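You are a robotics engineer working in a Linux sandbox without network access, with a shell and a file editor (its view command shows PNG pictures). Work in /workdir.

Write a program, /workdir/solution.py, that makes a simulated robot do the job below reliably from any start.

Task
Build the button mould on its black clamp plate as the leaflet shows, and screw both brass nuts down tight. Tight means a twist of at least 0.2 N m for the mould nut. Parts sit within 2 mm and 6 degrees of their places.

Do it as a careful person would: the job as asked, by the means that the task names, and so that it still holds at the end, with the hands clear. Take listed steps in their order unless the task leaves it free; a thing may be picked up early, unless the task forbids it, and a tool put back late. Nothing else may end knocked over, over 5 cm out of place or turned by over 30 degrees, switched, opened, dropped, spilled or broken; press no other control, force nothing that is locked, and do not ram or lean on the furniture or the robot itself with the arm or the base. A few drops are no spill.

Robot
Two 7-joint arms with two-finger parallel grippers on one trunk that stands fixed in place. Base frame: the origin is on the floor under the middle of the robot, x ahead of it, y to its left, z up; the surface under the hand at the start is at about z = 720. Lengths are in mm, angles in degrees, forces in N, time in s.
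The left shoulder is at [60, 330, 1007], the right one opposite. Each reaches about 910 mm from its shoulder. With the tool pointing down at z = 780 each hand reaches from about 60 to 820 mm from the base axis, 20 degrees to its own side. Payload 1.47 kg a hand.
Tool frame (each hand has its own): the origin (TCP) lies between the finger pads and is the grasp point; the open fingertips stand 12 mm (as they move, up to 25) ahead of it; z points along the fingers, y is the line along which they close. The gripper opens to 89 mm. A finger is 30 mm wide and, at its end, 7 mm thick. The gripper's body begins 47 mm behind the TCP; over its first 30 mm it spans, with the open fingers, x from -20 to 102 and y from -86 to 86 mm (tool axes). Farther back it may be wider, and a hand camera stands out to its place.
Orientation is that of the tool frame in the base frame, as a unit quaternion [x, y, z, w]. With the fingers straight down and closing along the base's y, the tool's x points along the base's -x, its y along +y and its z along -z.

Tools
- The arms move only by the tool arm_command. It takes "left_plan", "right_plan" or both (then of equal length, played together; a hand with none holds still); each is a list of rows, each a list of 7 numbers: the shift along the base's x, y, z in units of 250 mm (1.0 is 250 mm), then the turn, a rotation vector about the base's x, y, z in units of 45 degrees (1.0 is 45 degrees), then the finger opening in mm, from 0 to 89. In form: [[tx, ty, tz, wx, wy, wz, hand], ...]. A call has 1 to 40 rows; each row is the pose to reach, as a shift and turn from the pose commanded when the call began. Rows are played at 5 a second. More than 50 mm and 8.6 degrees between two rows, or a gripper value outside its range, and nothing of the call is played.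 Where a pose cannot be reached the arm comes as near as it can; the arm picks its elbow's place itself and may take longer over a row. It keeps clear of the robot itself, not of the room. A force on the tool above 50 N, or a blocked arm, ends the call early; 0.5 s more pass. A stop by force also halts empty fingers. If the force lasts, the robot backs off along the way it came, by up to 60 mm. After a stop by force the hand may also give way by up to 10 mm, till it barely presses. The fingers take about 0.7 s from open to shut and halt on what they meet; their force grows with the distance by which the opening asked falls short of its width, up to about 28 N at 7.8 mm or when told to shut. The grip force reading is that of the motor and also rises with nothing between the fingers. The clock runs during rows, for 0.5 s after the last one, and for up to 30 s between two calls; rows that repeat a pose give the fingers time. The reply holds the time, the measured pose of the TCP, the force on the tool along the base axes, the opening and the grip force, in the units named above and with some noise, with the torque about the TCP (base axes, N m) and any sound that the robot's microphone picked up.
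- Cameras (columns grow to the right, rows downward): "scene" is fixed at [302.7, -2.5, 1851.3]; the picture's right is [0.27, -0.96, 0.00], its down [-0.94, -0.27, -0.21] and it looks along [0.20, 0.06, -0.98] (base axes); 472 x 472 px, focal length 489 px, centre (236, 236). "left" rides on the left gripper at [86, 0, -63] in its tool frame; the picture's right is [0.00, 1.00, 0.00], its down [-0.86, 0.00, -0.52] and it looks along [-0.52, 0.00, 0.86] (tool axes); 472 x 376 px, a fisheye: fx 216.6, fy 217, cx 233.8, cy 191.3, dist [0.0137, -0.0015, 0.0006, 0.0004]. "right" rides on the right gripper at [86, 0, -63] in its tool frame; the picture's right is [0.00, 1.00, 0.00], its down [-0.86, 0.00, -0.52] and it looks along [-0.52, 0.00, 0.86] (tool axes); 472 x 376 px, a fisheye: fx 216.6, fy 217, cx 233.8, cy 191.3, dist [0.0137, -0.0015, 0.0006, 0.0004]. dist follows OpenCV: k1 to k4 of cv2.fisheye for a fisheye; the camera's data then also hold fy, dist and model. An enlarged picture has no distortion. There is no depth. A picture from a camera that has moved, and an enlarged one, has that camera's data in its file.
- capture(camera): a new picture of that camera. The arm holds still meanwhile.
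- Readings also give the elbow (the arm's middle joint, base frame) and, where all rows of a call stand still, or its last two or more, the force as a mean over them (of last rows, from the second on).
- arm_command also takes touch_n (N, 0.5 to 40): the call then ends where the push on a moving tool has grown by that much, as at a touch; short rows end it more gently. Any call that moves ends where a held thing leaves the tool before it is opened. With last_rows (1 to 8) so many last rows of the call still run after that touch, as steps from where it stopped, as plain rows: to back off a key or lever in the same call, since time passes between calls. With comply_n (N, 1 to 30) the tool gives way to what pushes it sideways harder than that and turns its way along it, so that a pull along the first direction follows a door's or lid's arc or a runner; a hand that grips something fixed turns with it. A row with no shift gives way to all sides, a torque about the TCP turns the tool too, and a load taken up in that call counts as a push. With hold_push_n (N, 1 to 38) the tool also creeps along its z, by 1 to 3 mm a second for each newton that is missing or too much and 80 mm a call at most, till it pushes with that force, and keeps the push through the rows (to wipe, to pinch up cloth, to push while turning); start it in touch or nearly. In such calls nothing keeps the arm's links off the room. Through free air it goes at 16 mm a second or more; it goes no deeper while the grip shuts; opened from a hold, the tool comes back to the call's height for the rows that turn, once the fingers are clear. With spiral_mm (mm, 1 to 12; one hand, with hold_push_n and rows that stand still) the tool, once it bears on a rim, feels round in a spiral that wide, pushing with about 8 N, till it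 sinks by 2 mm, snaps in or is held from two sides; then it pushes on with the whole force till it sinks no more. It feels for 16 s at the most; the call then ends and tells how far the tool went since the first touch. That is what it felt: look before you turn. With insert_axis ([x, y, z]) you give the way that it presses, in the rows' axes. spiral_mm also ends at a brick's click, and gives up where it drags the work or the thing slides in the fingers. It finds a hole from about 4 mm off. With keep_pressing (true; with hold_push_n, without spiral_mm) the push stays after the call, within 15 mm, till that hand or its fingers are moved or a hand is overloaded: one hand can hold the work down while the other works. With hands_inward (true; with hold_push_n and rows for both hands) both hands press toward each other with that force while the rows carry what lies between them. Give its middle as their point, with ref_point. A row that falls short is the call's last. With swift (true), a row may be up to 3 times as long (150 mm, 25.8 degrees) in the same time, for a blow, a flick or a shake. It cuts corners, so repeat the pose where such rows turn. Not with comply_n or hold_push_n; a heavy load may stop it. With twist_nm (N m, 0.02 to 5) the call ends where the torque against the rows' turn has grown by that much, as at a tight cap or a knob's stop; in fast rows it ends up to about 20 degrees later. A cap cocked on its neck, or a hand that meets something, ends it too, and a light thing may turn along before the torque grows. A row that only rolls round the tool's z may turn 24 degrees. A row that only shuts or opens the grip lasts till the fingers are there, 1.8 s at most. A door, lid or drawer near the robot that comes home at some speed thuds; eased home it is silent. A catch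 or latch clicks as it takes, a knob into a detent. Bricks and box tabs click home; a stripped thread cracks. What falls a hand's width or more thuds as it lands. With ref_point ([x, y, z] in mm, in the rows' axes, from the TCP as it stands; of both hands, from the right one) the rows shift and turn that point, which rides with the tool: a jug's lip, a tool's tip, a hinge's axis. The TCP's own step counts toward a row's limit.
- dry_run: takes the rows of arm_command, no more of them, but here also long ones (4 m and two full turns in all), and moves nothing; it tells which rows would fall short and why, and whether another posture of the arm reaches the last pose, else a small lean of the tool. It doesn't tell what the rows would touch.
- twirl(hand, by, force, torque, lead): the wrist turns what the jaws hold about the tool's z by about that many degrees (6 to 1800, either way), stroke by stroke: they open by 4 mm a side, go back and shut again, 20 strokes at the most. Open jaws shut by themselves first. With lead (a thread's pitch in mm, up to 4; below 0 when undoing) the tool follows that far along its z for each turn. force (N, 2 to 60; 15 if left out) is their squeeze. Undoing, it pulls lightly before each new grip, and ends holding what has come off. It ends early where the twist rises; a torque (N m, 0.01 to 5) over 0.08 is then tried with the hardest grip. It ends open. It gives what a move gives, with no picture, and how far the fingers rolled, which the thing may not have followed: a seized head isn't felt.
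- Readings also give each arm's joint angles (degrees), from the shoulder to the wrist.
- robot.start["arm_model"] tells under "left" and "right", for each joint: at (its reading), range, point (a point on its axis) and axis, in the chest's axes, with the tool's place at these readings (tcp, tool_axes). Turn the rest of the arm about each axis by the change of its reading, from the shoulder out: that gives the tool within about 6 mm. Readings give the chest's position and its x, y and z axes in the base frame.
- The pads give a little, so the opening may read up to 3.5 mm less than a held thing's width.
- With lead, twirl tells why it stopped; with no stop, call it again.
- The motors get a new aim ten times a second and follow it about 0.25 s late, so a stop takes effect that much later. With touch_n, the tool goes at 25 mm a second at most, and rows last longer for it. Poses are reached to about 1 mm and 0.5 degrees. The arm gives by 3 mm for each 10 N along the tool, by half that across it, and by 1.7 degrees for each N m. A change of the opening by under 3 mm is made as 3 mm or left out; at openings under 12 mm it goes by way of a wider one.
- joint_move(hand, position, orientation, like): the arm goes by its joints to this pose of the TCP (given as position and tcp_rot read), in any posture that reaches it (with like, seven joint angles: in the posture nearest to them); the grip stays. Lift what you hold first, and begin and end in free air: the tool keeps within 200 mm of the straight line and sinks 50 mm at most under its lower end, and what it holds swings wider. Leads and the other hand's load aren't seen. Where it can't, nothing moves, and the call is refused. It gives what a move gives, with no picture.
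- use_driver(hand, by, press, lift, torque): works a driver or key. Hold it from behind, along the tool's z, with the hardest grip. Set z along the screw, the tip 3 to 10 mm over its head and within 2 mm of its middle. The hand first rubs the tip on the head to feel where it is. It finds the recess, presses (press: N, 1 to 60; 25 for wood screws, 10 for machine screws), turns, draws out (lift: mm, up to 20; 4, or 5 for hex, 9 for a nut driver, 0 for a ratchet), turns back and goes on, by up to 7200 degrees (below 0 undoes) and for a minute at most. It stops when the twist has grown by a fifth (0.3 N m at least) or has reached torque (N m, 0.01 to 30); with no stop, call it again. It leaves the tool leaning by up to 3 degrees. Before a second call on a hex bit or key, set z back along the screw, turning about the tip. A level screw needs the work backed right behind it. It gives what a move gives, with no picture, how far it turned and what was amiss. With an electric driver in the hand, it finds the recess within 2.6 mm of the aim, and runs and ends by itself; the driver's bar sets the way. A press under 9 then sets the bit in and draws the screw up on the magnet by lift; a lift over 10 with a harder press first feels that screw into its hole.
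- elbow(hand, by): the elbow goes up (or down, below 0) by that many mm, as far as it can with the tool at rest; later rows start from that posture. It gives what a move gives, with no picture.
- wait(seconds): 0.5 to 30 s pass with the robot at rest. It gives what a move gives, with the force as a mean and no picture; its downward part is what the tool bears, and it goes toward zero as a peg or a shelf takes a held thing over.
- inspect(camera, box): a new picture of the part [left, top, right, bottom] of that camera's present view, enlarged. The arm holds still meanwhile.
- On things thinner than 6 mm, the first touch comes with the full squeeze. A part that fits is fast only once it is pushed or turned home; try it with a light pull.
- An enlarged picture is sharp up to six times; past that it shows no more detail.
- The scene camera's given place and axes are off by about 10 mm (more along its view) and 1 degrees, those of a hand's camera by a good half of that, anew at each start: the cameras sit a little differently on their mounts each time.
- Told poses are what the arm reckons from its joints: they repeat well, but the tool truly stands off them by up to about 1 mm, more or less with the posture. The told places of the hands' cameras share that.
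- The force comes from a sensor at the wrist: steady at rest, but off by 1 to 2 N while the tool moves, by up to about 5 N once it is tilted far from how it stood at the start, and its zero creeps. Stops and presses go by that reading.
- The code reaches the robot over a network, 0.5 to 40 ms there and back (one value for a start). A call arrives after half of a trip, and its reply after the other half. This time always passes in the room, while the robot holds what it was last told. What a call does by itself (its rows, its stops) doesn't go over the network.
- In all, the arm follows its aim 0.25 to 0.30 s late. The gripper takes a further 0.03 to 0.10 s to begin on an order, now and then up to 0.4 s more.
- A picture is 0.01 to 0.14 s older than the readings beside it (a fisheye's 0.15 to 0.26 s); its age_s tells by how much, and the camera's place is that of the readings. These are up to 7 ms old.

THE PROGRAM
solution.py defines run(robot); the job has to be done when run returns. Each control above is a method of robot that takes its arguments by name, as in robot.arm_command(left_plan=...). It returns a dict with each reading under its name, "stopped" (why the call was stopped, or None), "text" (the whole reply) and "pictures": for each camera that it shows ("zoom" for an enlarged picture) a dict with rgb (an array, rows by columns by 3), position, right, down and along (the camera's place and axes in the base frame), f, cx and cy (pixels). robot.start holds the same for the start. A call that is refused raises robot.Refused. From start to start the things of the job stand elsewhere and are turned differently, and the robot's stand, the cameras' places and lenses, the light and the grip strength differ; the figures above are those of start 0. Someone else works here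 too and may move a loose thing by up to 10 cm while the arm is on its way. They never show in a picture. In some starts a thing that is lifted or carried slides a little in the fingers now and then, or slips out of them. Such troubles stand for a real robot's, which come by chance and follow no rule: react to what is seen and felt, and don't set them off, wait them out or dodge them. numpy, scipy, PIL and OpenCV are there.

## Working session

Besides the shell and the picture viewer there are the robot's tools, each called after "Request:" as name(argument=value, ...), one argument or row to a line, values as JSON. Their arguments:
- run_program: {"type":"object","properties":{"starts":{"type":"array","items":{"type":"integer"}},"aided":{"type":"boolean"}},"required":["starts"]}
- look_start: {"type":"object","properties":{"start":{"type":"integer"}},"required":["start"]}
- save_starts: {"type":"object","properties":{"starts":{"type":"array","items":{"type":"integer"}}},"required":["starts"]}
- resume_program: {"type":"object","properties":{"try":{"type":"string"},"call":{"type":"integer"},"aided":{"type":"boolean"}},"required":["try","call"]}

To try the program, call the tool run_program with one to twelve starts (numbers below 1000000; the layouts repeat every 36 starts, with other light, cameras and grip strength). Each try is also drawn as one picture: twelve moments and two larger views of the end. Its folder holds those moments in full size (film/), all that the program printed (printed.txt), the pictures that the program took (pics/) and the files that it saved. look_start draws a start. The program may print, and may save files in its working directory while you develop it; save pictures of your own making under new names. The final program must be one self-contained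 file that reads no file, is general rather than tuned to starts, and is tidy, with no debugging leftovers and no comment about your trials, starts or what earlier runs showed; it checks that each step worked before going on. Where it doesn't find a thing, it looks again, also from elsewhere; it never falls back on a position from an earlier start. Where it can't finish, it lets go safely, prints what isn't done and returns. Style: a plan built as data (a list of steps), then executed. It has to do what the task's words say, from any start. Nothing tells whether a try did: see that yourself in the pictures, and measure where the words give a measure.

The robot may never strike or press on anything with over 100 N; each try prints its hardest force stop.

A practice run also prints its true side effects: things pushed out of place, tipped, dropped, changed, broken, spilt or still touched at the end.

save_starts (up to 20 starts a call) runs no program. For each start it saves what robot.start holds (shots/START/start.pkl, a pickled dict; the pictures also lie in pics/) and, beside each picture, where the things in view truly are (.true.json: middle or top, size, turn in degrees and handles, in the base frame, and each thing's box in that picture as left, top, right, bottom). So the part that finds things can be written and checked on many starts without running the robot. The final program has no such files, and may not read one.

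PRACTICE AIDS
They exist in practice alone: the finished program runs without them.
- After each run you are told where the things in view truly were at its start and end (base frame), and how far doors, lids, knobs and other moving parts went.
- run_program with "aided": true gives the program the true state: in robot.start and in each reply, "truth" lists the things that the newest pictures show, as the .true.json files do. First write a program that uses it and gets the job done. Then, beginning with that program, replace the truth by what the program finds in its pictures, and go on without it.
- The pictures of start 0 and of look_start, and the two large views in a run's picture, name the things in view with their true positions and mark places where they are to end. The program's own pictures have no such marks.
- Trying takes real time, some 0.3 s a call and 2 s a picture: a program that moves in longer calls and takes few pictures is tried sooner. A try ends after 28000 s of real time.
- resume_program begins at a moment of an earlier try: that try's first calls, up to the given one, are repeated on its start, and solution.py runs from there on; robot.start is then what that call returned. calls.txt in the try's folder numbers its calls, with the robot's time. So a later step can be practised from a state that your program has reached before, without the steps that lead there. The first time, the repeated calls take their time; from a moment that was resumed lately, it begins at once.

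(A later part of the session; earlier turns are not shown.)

View /tmp/m.png

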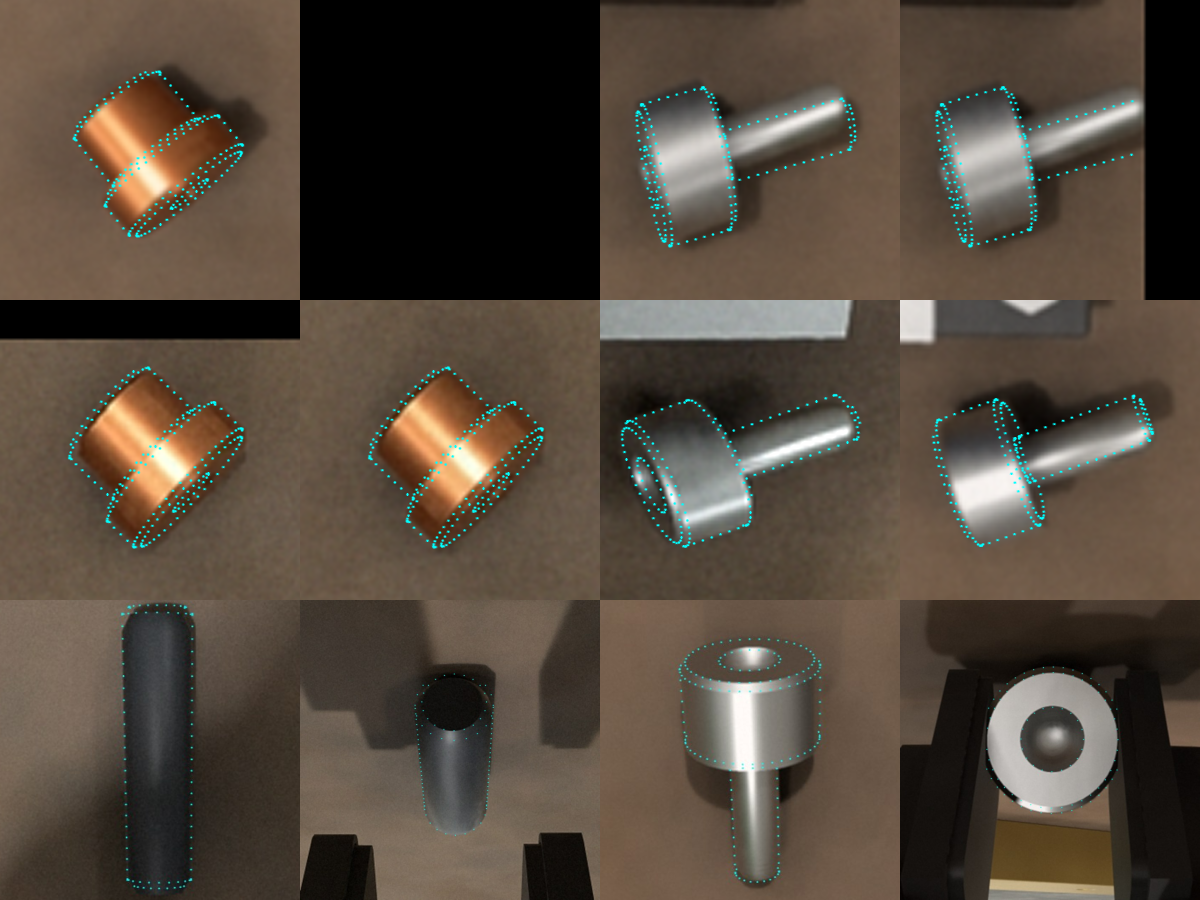

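```bash
cd /workdir && wc -l src/*.py && cat src/a_base.py src/b_shapes.py src/b_things.py
```

```text
   82 src/a_base.py
  149 src/b_shapes.py
  139 src/b_things.py
  165 src/c_arm.py
  192 src/d_vision.py
  189 src/e_bench.py
  137 src/f_planner.py
  354 src/g_skills.py
 1407 total
"""Builds the button mould on its clamp plate and screws both nuts down.

Every thing has a wire model that is fitted to the hand cameras' pictures. The plan (PLAN) is a
list of steps; for each one the program picks a hand and a grip that are in reach and clear of
the neighbours, fetches the part, measures it in the fingers, and feels it home.
Lengths are in mm, angles in degrees, forces in N.
"""
import itertools
from dataclasses import dataclass, field

import cv2
import numpy as np
from scipy.optimize import least_squares
from scipy.spatial.transform import Rotation

TABLE = 720.0
SIDES = ('left', 'right')


class Trouble(Exception):
    """A step went wrong in a way that a new attempt may mend."""


# ---------------------------------------------------------------------------------- geometry

inv = np.linalg.inv
norm = np.linalg.norm


def pose(place=(0, 0, 0), axes=None):
    frame = np.eye(4)
    frame[:3, 3] = place
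    if axes is not None:
        frame[:3, :3] = axes
    return frame


def twist(step):
    """The pose for a shift (first three) and a rotation vector (last three)."""
    return pose(step[:3], Rotation.from_rotvec(step[3:], degrees=True).as_matrix())


def untwist(frame):
    return np.r_[frame[:3, 3], Rotation.from_matrix(frame[:3, :3]).as_rotvec(degrees=True)]


def blend(start, end, part):
    return start @ twist(part * untwist(inv(start) @ end))


def upright(x, y, z=TABLE, yaw=0.0):
    return twist([x, y, z, 0, 0, yaw])


def raised(frame, by):
    return pose((0, 0, by)) @ frame


def carry(frame, points):
    return np.asarray(points, float) @ frame[:3, :3].T + frame[:3, 3]


def heading(vector):
    return np.degrees(np.arctan2(vector[1], vector[0]))


def wrap(angle, period=360.0):
    return (angle + period / 2) % period - period / 2


def gap(a, b):
    """Distance of two poses, seen from above."""
    return norm(a[:2, 3] - b[:2, 3])


def tool_axes(yaw, lean=0.0):
    """Fingers down, the camera on the side that yaw names; lean tips the fingers that way."""
    return Rotation.from_euler('ZY', [yaw, -lean], degrees=True).as_matrix() @ np.diag([1., -1, -1])


def lean_of(tool):
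    return np.degrees(np.arcsin(tool[2, 0]))


# ------------------------------------------------------------------------------------ shapes

@dataclass
class Solid:
    """A box, or a drum round its z, given by its middle and its half sizes."""
    frame: np.ndarray
    half: np.ndarray
    drum: bool = False

    def moved(self, frame):
        return Solid(frame @ self.frame, self.half, self.drum)

    def hides(self, eye, points, margin):
        back = inv(self.frame)
        start, half = carry(back, points), self.half + margin
        way = carry(back, eye) - start
        way[np.abs(way) < 1e-9] = 1e-9
        ends = np.sort([(-half - start) / way, (half - start) / way], axis=0)
        if self.drum:
            length = (way[:, :2] ** 2).sum(1)
            middle = -(start * way)[:, :2].sum(1) / length
            chord = middle ** 2 - ((start[:, :2] ** 2).sum(1) - half[0] ** 2) / length
            ends[:, :, 0] = ends[:, :, 1] = middle + np.sqrt(np.maximum(chord, 0)) * [[-1], [1]]
        return np.maximum(ends[0].max(1), 0) < np.minimum(ends[1].min(1), 1)

    def distance(self, points):
        local = np.abs(carry(inv(self.frame), points))
        if self.drum:
            local[:, 0], local[:, 1] = norm(local[:, :2], axis=1), 0
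        out = local - self.half
        return norm(np.maximum(out, 0), axis=1) + np.minimum(out.max(1), 0)

    def skin(self):
        step = max(3.0, self.half.max() / 25)
        grid = np.stack(np.meshgrid(*(np.linspace(-1, 1, int(2 * h / step) + 2) for h in self.half)), -1)
        grid = grid[np.abs(grid).max(-1) > 0.999]
        if self.drum:
            flat = grid[:, :2]
            flat *= np.abs(flat).max(1, keepdims=True) / np.maximum(norm(flat, axis=1, keepdims=True), 1e-9)
        return carry(self.frame, grid * self.half)

    def sides(self, eye):
        """The two lines that bound a drum as this eye sees it."""
        seen, (radius, _, high) = carry(inv(self.frame), eye), self.half
        if norm(seen[:2]) < 1.5 * radius:
            return np.zeros((0, 2, 3))
        angles = np.arctan2(seen[1], seen[0]) + np.array([1, -1]) * np.arccos(radius / norm(seen[:2]))
        return np.vstack([stroke(*carry(self.frame, [(x, y, -high), (x, y, high)]))
                          for x, y in radius * np.c_[np.cos(angles), np.sin(angles)]])


def stroke(start, end):
    """Points along a straight edge, each with the edge's direction."""
    way = np.subtract(end, start)
    count = int(np.clip(norm(way) / 1.5, 2, 60))
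    points = start + (np.arange(count)[:, None] + 0.5) / count * way
    return np.stack([points, np.tile(way / norm(way), (count, 1))], 1)


def between(low, high):
    return Solid(pose(np.add(low, high) / 2), np.abs(np.subtract(high, low)) / 2)


@dataclass
class Shape:
    """Edges to look for and solids that are in the way. The origin is under the middle."""
    edges: np.ndarray = field(default_factory=lambda: np.zeros((0, 2, 3)))
    solids: tuple = ()

    def __add__(self, other):
        return Shape(np.vstack([self.edges, other.edges]), self.solids + other.solids)

    def moved(self, frame):
        edges = self.edges @ frame[:3, :3].T
        edges[:, 0] += frame[:3, 3]
        return Shape(edges, tuple(solid.moved(frame) for solid in self.solids))

    def at(self, *places):
        return sum((self.moved(pose((*place, 0)[:3])) for place in places), Shape())

    def paired(self, x, y=0):
        return self.at((x, y), (-x, -y))

    def hides(self, eye, points, margin):
        hidden = np.zeros(len(points), bool)
        for solid in self.solids:
            hidden |= solid.hides(eye, points, margin)
        return hidden

    def distance(self, points):
        return np.min([solid.distance(points) for solid in self.solids], axis=0)

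    def skin(self):
        return np.vstack([solid.skin() for solid in self.solids])

    def visible(self, eye):
        edges = np.vstack([self.edges, *(solid.sides(eye) for solid in self.solids if solid.drum)])
        return edges[~self.hides(eye, edges[:, 0], -0.25)]


def circle(radius, z):
    angles = np.linspace(0, 2 * np.pi, max(20, int(4 * radius)), endpoint=False)
    out = np.c_[np.cos(angles), np.sin(angles), 0 * angles]
    return Shape(np.stack([radius * out + (0, 0, z), np.cross((0, 0, 1), out)], 1))


def polygon(corners):
    corners = np.array(corners, float)
    return Shape(np.vstack([stroke(a, b) for a, b in zip(corners, np.roll(corners, 1, 0))]))


def rectangle(length, width, z):
    return polygon([(a * length / 2, b * width / 2, z) for a, b in ((1, 1), (1, -1), (-1, -1), (-1, 1))])


def block(length, width, height, bevel=0.0):
    solid = between((-length / 2, -width / 2, 0), (length / 2, width / 2, height))
    return rectangle(length - 2 * bevel, width - 2 * bevel, height) + Shape(solids=(solid,))


def plate(length, width, height):
    return block(length, width, height) + rectangle(length, width, 0)


def drum(radius, low, high, chamfer=0.0):
    solid = Solid(pose((0, 0, (low + high) / 2)), np.array([radius, radius, (high - low) / 2]), True)
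    return Shape(solids=(solid,)) + circle(radius - chamfer, high)


def fingertip(opening):
    """How far the fingertips stand ahead of the TCP."""
    return np.sqrt(55 ** 2 - (opening / 2 - 9.035) ** 2) - 30.04


def hand(opening, closing_to=None):
    """The gripper with its camera, in the tool frame."""
    boxes = [((-20, -50, -62), (20, 50, -47)), ((-30, -54, -100), (30, 54, -62)),
             ((-38, -50, -220), (38, 50, -100)), ((-52, -18, -122), (-30, 18, -80)),
             ((30, -10, -130), (60, 10, -90)), ((55, -10, -105), (80, 10, -68))]
    tip = fingertip(closing_to or opening)
    for side in (1, -1):
        for wide, inner, outer, back, front in ((15, 0, 7, -38, 0), (10, 7, 14, -20, -4), (12, 7, 20, -38, -20),
                                                (16, 0, 27, -58, -38), (8, 22, 44, -85, -48)):
            boxes.append(((-wide, side * (opening / 2 + inner), tip + back),
                          (wide, side * (opening / 2 + outer), tip + front)))
    boxes.append(((74, -13, -95), (112, 13, -55)))
    return Shape(solids=tuple(between(low, high) for low, high in boxes))


# ------------------------------------------------------------------------------------ things

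@dataclass(eq=False)
class Kind:
    name: str
    shape: Shape
    face: Shape             # a line on its top face
    colour: tuple           # of that face, against the table
    symmetry: float = 0     # the turn that leaves it as it was; 0 for a round thing
    width: float = 0        # between the fingers, along its y
    tips: float = 0         # height of the fingertips over its foot

    def __post_init__(self):
        self.part = self
        self.height = self.level = self.face.edges[0, 0, 2]
        self.size = norm(self.shape.edges[:, 0, :2], axis=1).max()
        self.yaw_step = max(3.0, 100 / self.size)

    def yaws(self):
        return np.arange(0, max(self.symmetry, 1), self.yaw_step)

    def alike(self, place):
        """The poses that look the same as this one."""
        return [place @ upright(0, 0, 0, yaw) for yaw in np.arange(0, 360, self.symmetry or 15)]


class Fallen(Kind):
    """A part whose top has tipped toward +x by `tip`; its outline is seen at the height `level`.
    It is taken with the fingertips `ahead` of its middle, and turned back by `lift`."""

    def __init__(self, part, tip, symmetry, level, width, ahead, lift):
        rest = twist([0, 0, 0, 0, tip, 0]) @ pose((0, 0, -part.height / 2))
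        self.rest = raised(rest, -carry(rest, part.shape.skin())[:, 2].min())
        face = Shape(stroke(np.array([0, 0, 2]), (0, 0, part.height - 2))) if symmetry else part.face
        rims = [circle(solid.half[0] - inward, solid.frame[2, 3] + end * (solid.half[2] - back))
                for solid in part.shape.solids if solid.drum for end in (1, -1) for inward, back in ((0, .9), (.9, 0))]
        bores = part.shape.distance(part.shape.edges[:, 0] * (1.4, 1.4, 1)) < 0.1
        shape = sum(rims, Shape(part.shape.edges[bores | (not rims)], part.shape.solids)).moved(self.rest)
        super().__init__(f'fallen {part.name}', shape, face.moved(self.rest), part.colour, symmetry, width, 1)
        self.part, self.level, self.ahead, self.lift = part, level, ahead, lift
        self.height = shape.skin()[:, 2].max()


GREY, BRASS, WOOD = (-.18, -.19), (-.04, .31), (-.09, -.03)
BOLT = polygon([(5.55 * np.sin(a), 5.55 * np.cos(a), 17.7) for a in np.arange(6) * np.pi / 3])
CLAMP = Kind('clamp plate', block(200, 96, 14, .5) + BOLT.paired(90, 37) + BOLT.paired(90, -37)
             + drum(4, 14, 104, 1).paired(63) + drum(3, 14, 60, 1.1).paired(38)
             + drum(3, 14, 23, 1.1).paired(63, 17) + drum(3, 14, 23, 1.1).paired(63, -17),
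             rectangle(186, 84, 14), (-.15, -.16), 180)
RACK = Kind('pin rack', block(190, 40, 16) + circle(5.8, 16).paired(72) + circle(5.8, 16).paired(24),
            rectangle(180, 30, 16), WOOD, 180)
STAND = Kind('wooden block', block(40, 40, 25) + circle(4.5, 25), rectangle(30, 30, 25), WOOD, 90)
SLOPE = twist([0, 0, 1, 60, 0, 0])
LEAFLET = Kind('leaflet', block(420, 320, 2).moved(SLOPE @ pose((0, 160, -2))),
               Shape(stroke(np.array([-210, 2, 1]), (210, 2, 1))), (-.15, -.12), 360)

EJECTOR = Kind('ejector plate', plate(96, 50, 10) + circle(3.45, 10).paired(38) + circle(6.7, 10).paired(17),
               rectangle(88, 42, 10), (.62, -.07), 180, 50, 2.5)
RETAINER = Kind('retainer plate', plate(96, 50, 10) + circle(3.3, 10).paired(38) + circle(3.3, 10).paired(17),
                rectangle(88, 42, 10), (-.63, .17), 180, 50, 2.5)
CORNER = Shape(stroke(np.zeros(3), (0, 0, 36)))
RISER = Kind('riser block', plate(26, 54, 36) + circle(4.45, 36) + circle(3.5, 36).paired(0, 17)
             + CORNER.paired(13, 27) + CORNER.paired(13, -27),
             rectangle(18, 46, 36), (-.55, -.56), 180, 54, 24)
CORE = Kind('core plate', plate(152, 54, 18) + circle(4.5, 18).paired(63) + circle(3.5, 18).paired(38)
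            + circle(12.5, 18).paired(17) + circle(5.4, 18).paired(49, 16), rectangle(144, 46, 18), GREY, 180, 54, 5)
CAVITY = Kind('cavity plate', plate(152, 54, 22) + circle(4.4, 22).paired(63) + circle(5.3, 22).paired(49, 16)
              + circle(4.1, 22), rectangle(144, 46, 22), BRASS, 180, 54, 6)
PIN = Kind('ejector pin', drum(6, 0, 4) + drum(3, 4, 59.5, 1), circle(1, 59.5), GREY, 0, 6, 42)
SPRING = Kind('return spring', drum(7, 0, 16) + circle(7, 0) + circle(3.6, 16), circle(5.3, 16), (-.04, .62), 0, 14, 5)
INSERT = Kind('core insert', drum(12, 0, 8) + circle(12, 0) + drum(9, 8, 20, 1) + circle(3.9, 20).at((0, 0, 0), (0, 0, -20)),
              circle(6, 20), (.28, .26), 0, 18, 10.5)
PILLAR = Kind('guide pillar', drum(5, 0, 36, 1), circle(2, 36), GREY, 0, 10, 22)
SPRUE = Kind('sprue bush', drum(3.9, 0, 22) + drum(11, 22, 34, .8) + circle(11, 22) + circle(4.8, 34),
             circle(7.5, 34), GREY, 0, 22, 24.5)
RING = Kind('locating ring', drum(24, 0, 10, .7) + circle(24, 0) + circle(12.1, 10), circle(18, 10), GREY, 0, 48, 2.5)
NUT = Kind('mould nut', drum(12.7, 0, 13.5, .7) + circle(4.9, 13.5), circle(8.5, 13.5), (0, .62), 0, 26, 3)
FALLEN = [Fallen(PIN, 93.2, 360, 4.5, 6, -8, 93), Fallen(SPRING, 90, 180, 7, 14, -2, 75),
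          Fallen(RISER, 90, 180, 26, 54, 0, 75), Fallen(PILLAR, 90, 180, 5, 10, -1, 90),
          Fallen(INSERT, 105, 360, 11, 24, -2, 80), Fallen(INSERT, 180, 0, 20, 24, -4, 75),
          Fallen(SPRUE, 90, 360, 11, 22, 1, 90), Fallen(SPRUE, 72, 360, 10, 22, 1, 72),
          Fallen(SPRUE, 180, 0, 12, 22, -8, 75), Fallen(NUT, 90, 180, 12.7, 26, 2, 65)]


@dataclass(eq=False)
class Thing:
    kind: Kind
    pose: np.ndarray

    @property
    def shape(self):
        return self.kind.shape.moved(self.pose)

    @property
    def top(self):
        return carry(self.pose, (0, 0, self.kind.height))

    @property
    def astray(self):
        """Whether it has fallen over or lies on something else."""
        return self.kind is not self.kind.part or self.pose[2, 3] > TABLE + 6

    def overlaps(self, shape):
        return shape.distance(np.vstack([self.shape.skin(), (self.top + self.pose[:3, 3]) / 2])).min() < -1.5


def together(things):
    return sum((thing.shape for thing in things), Shape())


@dataclass(eq=False)
class Step:
    kind: Kind
    seat: tuple     # where its foot belongs, in the clamp plate's frame
    entry: float    # the height at which its foot first meets the mould


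PLAN = [
    Step(EJECTOR, (0, 0, 14), 60),
    Step(PIN, (17, 0, 20), 24),
    Step(PIN, (-17, 0, 20), 24),
    Step(RETAINER, (0, 0, 24), 79.5),
    Step(SPRING, (38, 0, 34), 60),
    Step(SPRING, (-38, 0, 34), 60),
    Step(RISER, (63, 0, 14), 104),
    Step(RISER, (-63, 0, 14), 104),
    Step(CORE, (0, 0, 50), 104),
    Step(INSERT, (17, 0, 60), 79.5),
    Step(INSERT, (-17, 0, 60), 79.5),
    Step(PILLAR, (49, 16, 54), 68),
    Step(PILLAR, (-49, -16, 54), 68),
    Step(CAVITY, (0, 0, 68), 104),
    Step(SPRUE, (0, 0, 68), 90),
    Step(RING, (0, 0, 90), 102),
    Step(NUT, (63, 0, 90), 104),
    Step(NUT, (-63, 0, 90), 104),
]
```

```bash
cd /workdir && cat src/c_arm.py src/d_vision.py
```

```text
# -------------------------------------------------------------------------------------- arms

CAMERA = pose((86, 0, -63.4), np.array([[0, 1, 0], [-.8559, 0, -.5171], [-.5171, 0, .8559]]).T)
UPPER_AND_FOREARM, WRIST_OFFSET, WRIST_TO_TCP, WRIST_RADIUS = 648.8, 76.0, 247.0, 75.0
TRAVEL_Z = 875.0     # the empty fingers clear the studs
CARRY_Z = 842.0      # and so does the foot of a carried part
HAND_SKIN = hand(89).skin()[::7]


class Arm:
    """One arm with its gripper and camera. Poses are those of the tool, as the arm tells them."""

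    def __init__(self, robot, side):
        self.robot, self.side = robot, side
        self.sign = 1 if side == 'left' else -1
        start = robot.start
        self.shoulder = np.add(start['chest position'], start['arm_model'][side]['point'][0])
        self.lens = start['pictures'][side]
        self.home = pose(self.shoulder * [1, 1, 0] + [400, self.sign * 130, 980], tool_axes(self.sign * 18))
        self.mount, self.table_chroma = np.eye(4), None
        self.take(start)
        self.aim = self.tool
        self.asked = self.opening

    def take(self, reply):
        def read(name):
            return np.array(reply[f'{self.side}_{name}'], float)
        self.tool = pose(read('position'), Rotation.from_quat(read('tcp_rot')).as_matrix())
        self.force, self.moment = read('force'), read('moment')
        self.opening, self.joints = float(read('opening')), read('joint angles')
        return reply

    def bearing(self, tool):
        return heading(tool[:3, 3] - WRIST_TO_TCP * tool[:3, 2] - self.shoulder)

    def roll(self, tool):
        """How far the last joint stands from the middle of its range."""
        return wrap(heading(tool[:3, 0]) - self.bearing(tool))

    def wrist(self, tool):
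        roll = np.radians(self.roll(tool))
        return carry(tool, (-WRIST_OFFSET * np.cos(roll), -WRIST_OFFSET * np.sin(roll), -WRIST_TO_TCP))

    def spare_reach(self, tool):
        out = tool[:3, 3] - WRIST_TO_TCP * tool[:3, 2] - self.shoulder
        along = out @ tool[:3, 2]
        return UPPER_AND_FOREARM - np.hypot(norm(out - along * tool[:3, 2]) - WRIST_OFFSET, along)

    def play(self, poses, opening=None, **options):
        """One call through these poses; returns why it ended early, or None."""
        if opening is not None:
            self.asked = float(np.clip(opening, 0, 89))
        rows = []
        for target in poses:
            turn = Rotation.from_matrix(target[:3, :3] @ self.aim[:3, :3].T).as_rotvec(degrees=True)
            rows.append([*((target[:3, 3] - self.aim[:3, 3]) / 250), *(turn / 45), self.asked])
        reply = self.take(self.robot.arm_command(**{f'{self.side}_plan': rows}, **options))
        if reply['stopped']:
            way = [blend(start, end, part) for start, end in zip((self.aim, *poses), poses)
                   for part in np.linspace(0, 1, 5 + int(2 * norm(end - start)))]
            self.aim = min(way, key=lambda point: norm((point - self.tool)[:3] * (60, 60, 60, 1)))
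        else:
            self.aim = poses[-1]
        return reply['stopped']

    def line(self, start, end, step, turn=8.0):
        """Poses from start to end; the yaw goes the way that the last joint can."""
        def numbers(tool):
            yaw, roll = heading(tool[:3, 0]), self.roll(tool)
            if abs(roll) > 165 and abs(wrap(roll - self.joints[6])) < 25:
                roll = self.joints[6]
            yaw += 360 * round((self.bearing(tool) + roll - yaw) / 360)
            plain = tool_axes(yaw, lean_of(tool))
            return np.r_[tool[:3, 3], yaw, lean_of(tool), untwist(pose(axes=plain.T @ tool[:3, :3]))[3:]]
        a, b = numbers(start), numbers(end)
        count = int(max(1, np.ceil(norm((b - a)[:3]) / step), np.ceil(norm((b - a)[3:]) / turn)))
        return [pose(v[:3], tool_axes(*v[3:5])) @ twist([0, 0, 0, *v[5:]])
                for v in np.linspace(a, b, count + 1)[1:]]

    def go(self, *waypoints, step=45.0, opening=None, rest=1, **options):
        """Straight lines through the waypoints; returns why it ended early, or None."""
        poses = []
        for start, end in zip((self.aim, *waypoints), waypoints):
            poses += self.line(start, end, step)
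        poses += [poses[-1]] * rest
        while poses:
            turns = [norm(untwist(inv(self.aim) @ target)[3:]) for target in poses[:40]]
            count = next((i for i, turn in enumerate(turns) if turn > 165), len(turns))
            stopped = self.play(poses[:count], opening, **options)
            if stopped:
                return stopped
            poses = poses[count:]
        return None

    def move(self, *waypoints, **options):
        """Like go, but it has to arrive."""
        for way in (waypoints, waypoints[-1:]):
            stopped = self.go(*way, **options)
            miss = untwist(inv(way[-1]) @ self.tool)
            if stopped:
                break
            if norm(miss[:3]) < 2.5 and norm(miss[3:]) < 2:
                self.aim = blend(self.aim, self.tool, 0.25)
                return
            log('    MISS', miss, self.force)  #DEV
            self.aim = self.tool
        raise Trouble(f'the {self.side} hand did not get there ({stopped or "out of reach"})')

    def press(self, force, rows=2, **options):
        """Pushes straight down with a steady force; returns why it ended early, or None."""
        plan = {f'{self.side}_plan': [[0, 0, 0, 0, 0, 0, self.asked]] * rows}
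        reply = self.take(self.robot.arm_command(**plan, hold_push_n=force, insert_axis=[0, 0, -1], **options))
        self.aim = raised(self.aim, self.tool[2, 3] - self.aim[2, 3])
        return reply['stopped']

    def fingers(self, opening):
        self.play([self.aim] * 2, opening)

    def rest(self):
        self.take(self.robot.wait(seconds=0.5))
        return self

    def straighten(self):
        """At home, back into the posture with the elbow up."""
        if abs(self.joints[2]) > 50:
            self.take(self.robot.joint_move(
                hand=self.side, position=list(self.home[:3, 3]),
                orientation=list(Rotation.from_matrix(self.home[:3, :3]).as_quat()),
                like=[-18, 0, 0, 120, 0, 60, 0]))
            self.aim = self.tool

    def camera(self):
        return self.tool @ CAMERA @ self.mount

    def look(self, points):
        """An enlarged picture that holds these points, as far as the lens shows them."""
        seen = carry(inv(self.camera()), points)
        flat = np.clip(seen[:, :2] / np.maximum(seen[:, 2:], 1), (-1.5, -1.15), (1.5, 1.0))
        low, high = flat.min(0), flat.max(0)
        half = np.maximum((high - low) / 2, 0.17)
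        corners = (low + high) / 2 + half * np.array([[-1, -1], [1, -1], [-1, 1], [1, 1]])
        radius = np.maximum(norm(corners, axis=1, keepdims=True), 1e-6)
        lens = self.lens
        u, v = (corners * np.arctan(radius) / radius * lens['f'] + (lens['cx'], lens['cy'])).T
        rows, columns = lens['rgb'].shape[:2]
        box = np.clip([max(u[0], u[2]), max(v[0], v[1]), min(u[1], u[3]), min(v[2], v[3])],
                      0, [columns, rows] * 2)
        reply = self.robot.inspect(camera=self.side, box=[float(edge) for edge in box])
        return View(reply['pictures']['zoom'], self)


def overhead(point, height, yaw, lean):
    """The tool pose that puts the camera that high over a point."""
    axes = tool_axes(yaw, lean)
    return pose(np.add(point, (0, 0, height)) - axes @ CAMERA[:3, 3], axes)


def square(point, half):
    return np.add(point, [(a * half, b * half, 0) for a in (-1, 1) for b in (-1, 1)])


def grown(points, by):
    return np.vstack([points + way * by for way in (*np.eye(3), *-np.eye(3))])


# ------------------------------------------------------------------------------------ vision

OPPONENTS = np.array([[.577, .577, .577], [1.06, -1.06, 0], [.5, .5, -1]], np.float32)
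CLEAR_EDGE = 0.06


class View:
    """An enlarged picture from a hand's camera."""

    def __init__(self, picture, arm):
        left, _, right = np.linalg.svd(np.array([picture[k] for k in ('right', 'down', 'along')]).T)
        self.tool = pose(arm.tool[:3, 3], left @ right @ CAMERA[:3, :3].T)
        self.told, self.arm = self.tool @ CAMERA, arm
        self.fingers = Shape(solids=hand(arm.opening).moved(self.tool).solids[6:-1])
        self.focal, self.centre = picture['f'], np.array([picture['cx'], picture['cy']]) - 0.5
        self.rgb = picture['rgb']
        self.size = np.array(self.rgb.shape[1::-1])

    @property
    def camera(self):
        return self.told @ self.arm.mount

    def smooth(self):
        return cv2.GaussianBlur(self.rgb.astype(np.float32), (0, 0), 0.8)

    def pixels(self, points):
        """Where points, given in the camera's frame, fall."""
        return self.centre + self.focal * points[..., :2] / np.maximum(points[..., 2:], 1)

    def shows(self, points, border=3):
        pixels = self.pixels(carry(inv(self.camera), points))
        return ((pixels > border) & (pixels < self.size - 1 - border)).all(-1)

    def clear(self, points, hiding):
        """Which of these points are in the picture with nothing before them."""
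        clear = self.shows(points)
        clear[clear] = ~(self.fingers + hiding).hides(self.camera[:3, 3], points[clear], 0.7)
        return clear


def sample(image, pixels):
    pixels = pixels.astype(np.float32)
    return cv2.remap(image, pixels[..., 0], pixels[..., 1], cv2.INTER_LINEAR, borderMode=cv2.BORDER_REPLICATE)


def nearest_edges(image, pixels, normals, radius):
    """For each pixel, how far along its normal the best edge lies, and that edge's contrast."""
    step = max(1.0, radius / 8)
    count = int(np.ceil(radius / step))
    offsets = np.arange(-count - 2, count + 3) * step
    line = pixels[:, None] + offsets[:, None] * normals[:, None]
    along = normals[:, None, ::-1] * (1, -1)
    profile = np.mean([sample(image, line + aside * along) for aside in (-2, 0, 2)], axis=0)
    slope = norm((profile[:, 2:] - profile[:, :-2]) @ OPPONENTS.T, axis=2)
    before, here, after = slope[:, :-2], slope[:, 1:-1], slope[:, 2:]
    peaks = np.where((here >= before) & (here > after), here / (profile[:, 2:-2].mean(2) + 30), 0)
    best = (np.arange(len(pixels)), (np.sqrt(peaks) * np.exp(-(offsets[2:-2] / radius) ** 2)).argmax(1))
    bend = np.minimum(before[best] - 2 * here[best] + after[best], -1e-9)
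    nudge = np.clip((before[best] - after[best]) / bend / 2, -0.5, 0.5)
    return offsets[2:-2][best[1]] + nudge * step, peaks[best]


class Match:
    """The edges of a shape that one view shows, and where the picture has them."""

    def __init__(self, view, image, shape, seen, radius, hiding):
        edges = shape.visible(inv(seen)[:3, 3])
        edges = edges[view.clear(carry(view.camera @ seen, edges[:, 0]), hiding)]
        self.view, self.points = view, edges[:, 0]
        local = carry(seen, self.points)
        pixels = view.pixels(local)
        along = view.pixels(carry(seen, self.points + 0.1 * edges[:, 1])) - pixels
        self.normals = along[:, ::-1] * (1, -1) / np.maximum(norm(along, axis=1, keepdims=True), 1e-9)
        self.found, self.contrast, self.scale = pixels, np.zeros(0), 1.0
        if len(edges):
            self.scale = view.focal / np.median(local[:, 2])
            offsets, self.contrast = nearest_edges(image, pixels, self.normals, max(2.0, radius * self.scale))
            self.found = pixels + offsets[:, None] * self.normals

    def misses(self, seen):
        """In mm, across each edge."""
        return ((self.view.pixels(carry(seen, self.points)) - self.found) * self.normals).sum(1) / self.scale


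def adjust(views, shape, seen_by, spread, radius, hiding=Shape()):
    """Finds the numbers x for which the shape, posed by seen_by(x) in each view's camera frame,
    lies on the pictures' edges; spread tells how far each may be from 0. Gives x and the share
    of the edges that were met."""
    spread = np.array(spread, float)
    free = np.flatnonzero(spread)
    images = [view.smooth() for view in views]
    x = np.zeros(len(spread))
    for reach in np.geomspace(radius, 0.9, 3 + int(radius)):
        matches = [Match(view, image, shape, seen, reach, hiding)
                   for view, image, seen in zip(views, images, seen_by(x))]
        contrast = np.concatenate([match.contrast for match in matches])
        if len(contrast) < 12:
            return x, 0.0

        def misses(numbers):
            return np.concatenate([match.misses(seen) for match, seen in zip(matches, seen_by(numbers))])
        miss = misses(x)
        slopes = np.array([misses(x + 0.01 * np.eye(len(x))[i]) - miss for i in free]).T / 0.01
        change = np.zeros(len(free))
        for _ in range(4):
            weight = np.minimum(contrast / 0.2, 1) ** 2 / (1 + ((miss + slopes @ change) / (reach / 4)) ** 2)
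            weighed = slopes.T * weight / (0.7 * reach) ** 2
            change = -np.linalg.solve(weighed @ slopes + np.diag(spread[free] ** -2),
                                      weighed @ miss + x[free] / spread[free] ** 2)
        x[free] += change
    return x, float(np.mean((np.abs(misses(x)) < 0.6) & (contrast > CLEAR_EDGE)))


def fit(views, shape, guess, spread, radius, hiding=Shape()):
    """The shape's pose near the guess, and the share of its edges that were met."""
    x, share = adjust(views, shape, lambda x: [inv(view.camera) @ guess @ twist(x) for view in views],
                      spread, radius, hiding)
    return guess @ twist(x), share


def chroma(rgb):
    """Red over green and green over blue; shadow leaves them as they are."""
    return -np.diff(np.log(rgb + 6.0), axis=-1)


def likeness(rgb, colour, table):
    """From 0 to 1: how well pixels show a colour, which is told against the table's. Glare half counts."""
    colour, seen = np.array(colour, np.float32), chroma(rgb) - table.astype(np.float32)
    like = np.exp(-((seen - colour) ** 2).sum(-1) / max(0.55 * norm(colour), 0.12) ** 2)
    return np.maximum(like, np.clip((rgb.max(-1) - 235) / 20, 0, 0.6))


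def ground_map(views, grid, colour):
    """For each point of a level grid: its edge, as a vector at twice the edge's angle, and its
    likeness to a colour, both as means over the views."""
    total = np.zeros((*grid.shape[:2], 4), np.float32)
    for view in views:
        shown = 8 * np.argwhere(view.shows(grid[::8, ::8]))
        if not len(shown):
            continue
        patch = tuple(slice(max(0, low - 8), high + 8) for low, high in zip(shown.min(0), shown.max(0)))
        flat = sample(view.smooth(), view.pixels(carry(inv(view.camera), grid[patch])))
        by_x, by_y = np.gradient(flat @ OPPONENTS.T, axis=(0, 1))
        edge = ((by_x + 1j * by_y) ** 2).sum(2) / (flat.mean(2) + 30) ** 2
        edge /= np.abs(edge) + CLEAR_EDGE ** 2
        layers = edge.real, edge.imag, likeness(flat, colour, view.arm.table_chroma), np.ones(edge.shape)
        total[patch] += np.dstack(layers) * view.shows(grid[patch])[..., None]
    return total[..., :3] / np.maximum(total[..., 3:], 1)


def sightings(views, kind, low, high, yaws=None, floor=TABLE):
    """The likeliest poses of a kind of thing between two corners, with their scores."""
    yaws = kind.yaws() if yaws is None else yaws
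    face, edges = kind.face.edges, kind.shape.visible(np.array([0, 0, 5000.]))
    edges = edges[np.abs(edges[:, 0, 2] - kind.level) < 4]
    size = norm(np.vstack([edges, face])[:, 0, :2], axis=1).max()
    cell = 1 + int(size > 31) + int(size > 90)
    half = int(size / cell) + 2
    cells = (np.subtract(high, low) // cell).astype(int) + 2 * half
    x, y = np.mgrid[:cells[0] * cell, :cells[1] * cell] + np.reshape(low, (2, 1, 1)) - half * cell - (cell - 1) / 2
    ground = ground_map(views, np.dstack([x, y, np.full(x.shape, floor + kind.level)]), kind.colour)
    layers = cv2.split(cv2.resize(ground, tuple(cells[::-1]), interpolation=cv2.INTER_AREA))

    def mean_over(layer, points, weights):
        pattern = np.zeros((2 * half + 1,) * 2, np.float32)
        np.add.at(pattern, tuple(np.rint(points[:, :2] / cell + half).astype(int).T), weights / len(points))
        return cv2.filter2D(layer, -1, pattern)[half:-half, half:-half]
    best, turned = np.zeros((2, *(cells - 2 * half)), np.float32)
    for yaw in yaws:
        turn = upright(0, 0, 0, yaw)
        points, ways = carry(turn, edges[:, 0]), carry(turn, edges[:, 1])
        wanted = -(ways[:, 0] + 1j * ways[:, 1]) ** 2
        score = ((mean_over(layers[0], points, wanted.real) + mean_over(layers[1], points, wanted.imag))
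                 * mean_over(layers[2], carry(turn, face[:, 0]), 1.0))
        turned[score > best], best = yaw, np.maximum(score, best)
    peaks = np.argwhere((best >= cv2.dilate(best, np.ones((9, 9)))) & (best > 0.03))
    return [(float(best[peak]), Thing(kind, upright(*(low + cell * np.array(peak)), floor, turned[peak])))
            for peak in sorted(map(tuple, peaks), key=best.__getitem__, reverse=True)[:80]]


def settle(views, thing, radius=3.0, hiding=Shape()):
    """Slides a thing on its support to where the views show it; gives the share of edges met."""
    views = [view for view in views if view.shows(thing.shape.edges[:, 0]).mean() > 0.2]
    spread = [radius, radius, 0, 0, 0, thing.kind.yaw_step * bool(thing.kind.symmetry)]
    fits = [fit([view], thing.kind.shape, thing.pose, spread, radius, hiding) for view in views]
    if not fits:
        return 0.0
    weights = [share ** 4 * view.shows(thing.shape.edges[:, 0]).mean() ** 2 + 1e-9 for view, (_, share) in zip(views, fits)]
    thing.pose = thing.pose @ twist(np.average([untwist(inv(thing.pose) @ found) for found, _ in fits], 0, weights))
    return float(np.mean([share for _, share in fits]))
```

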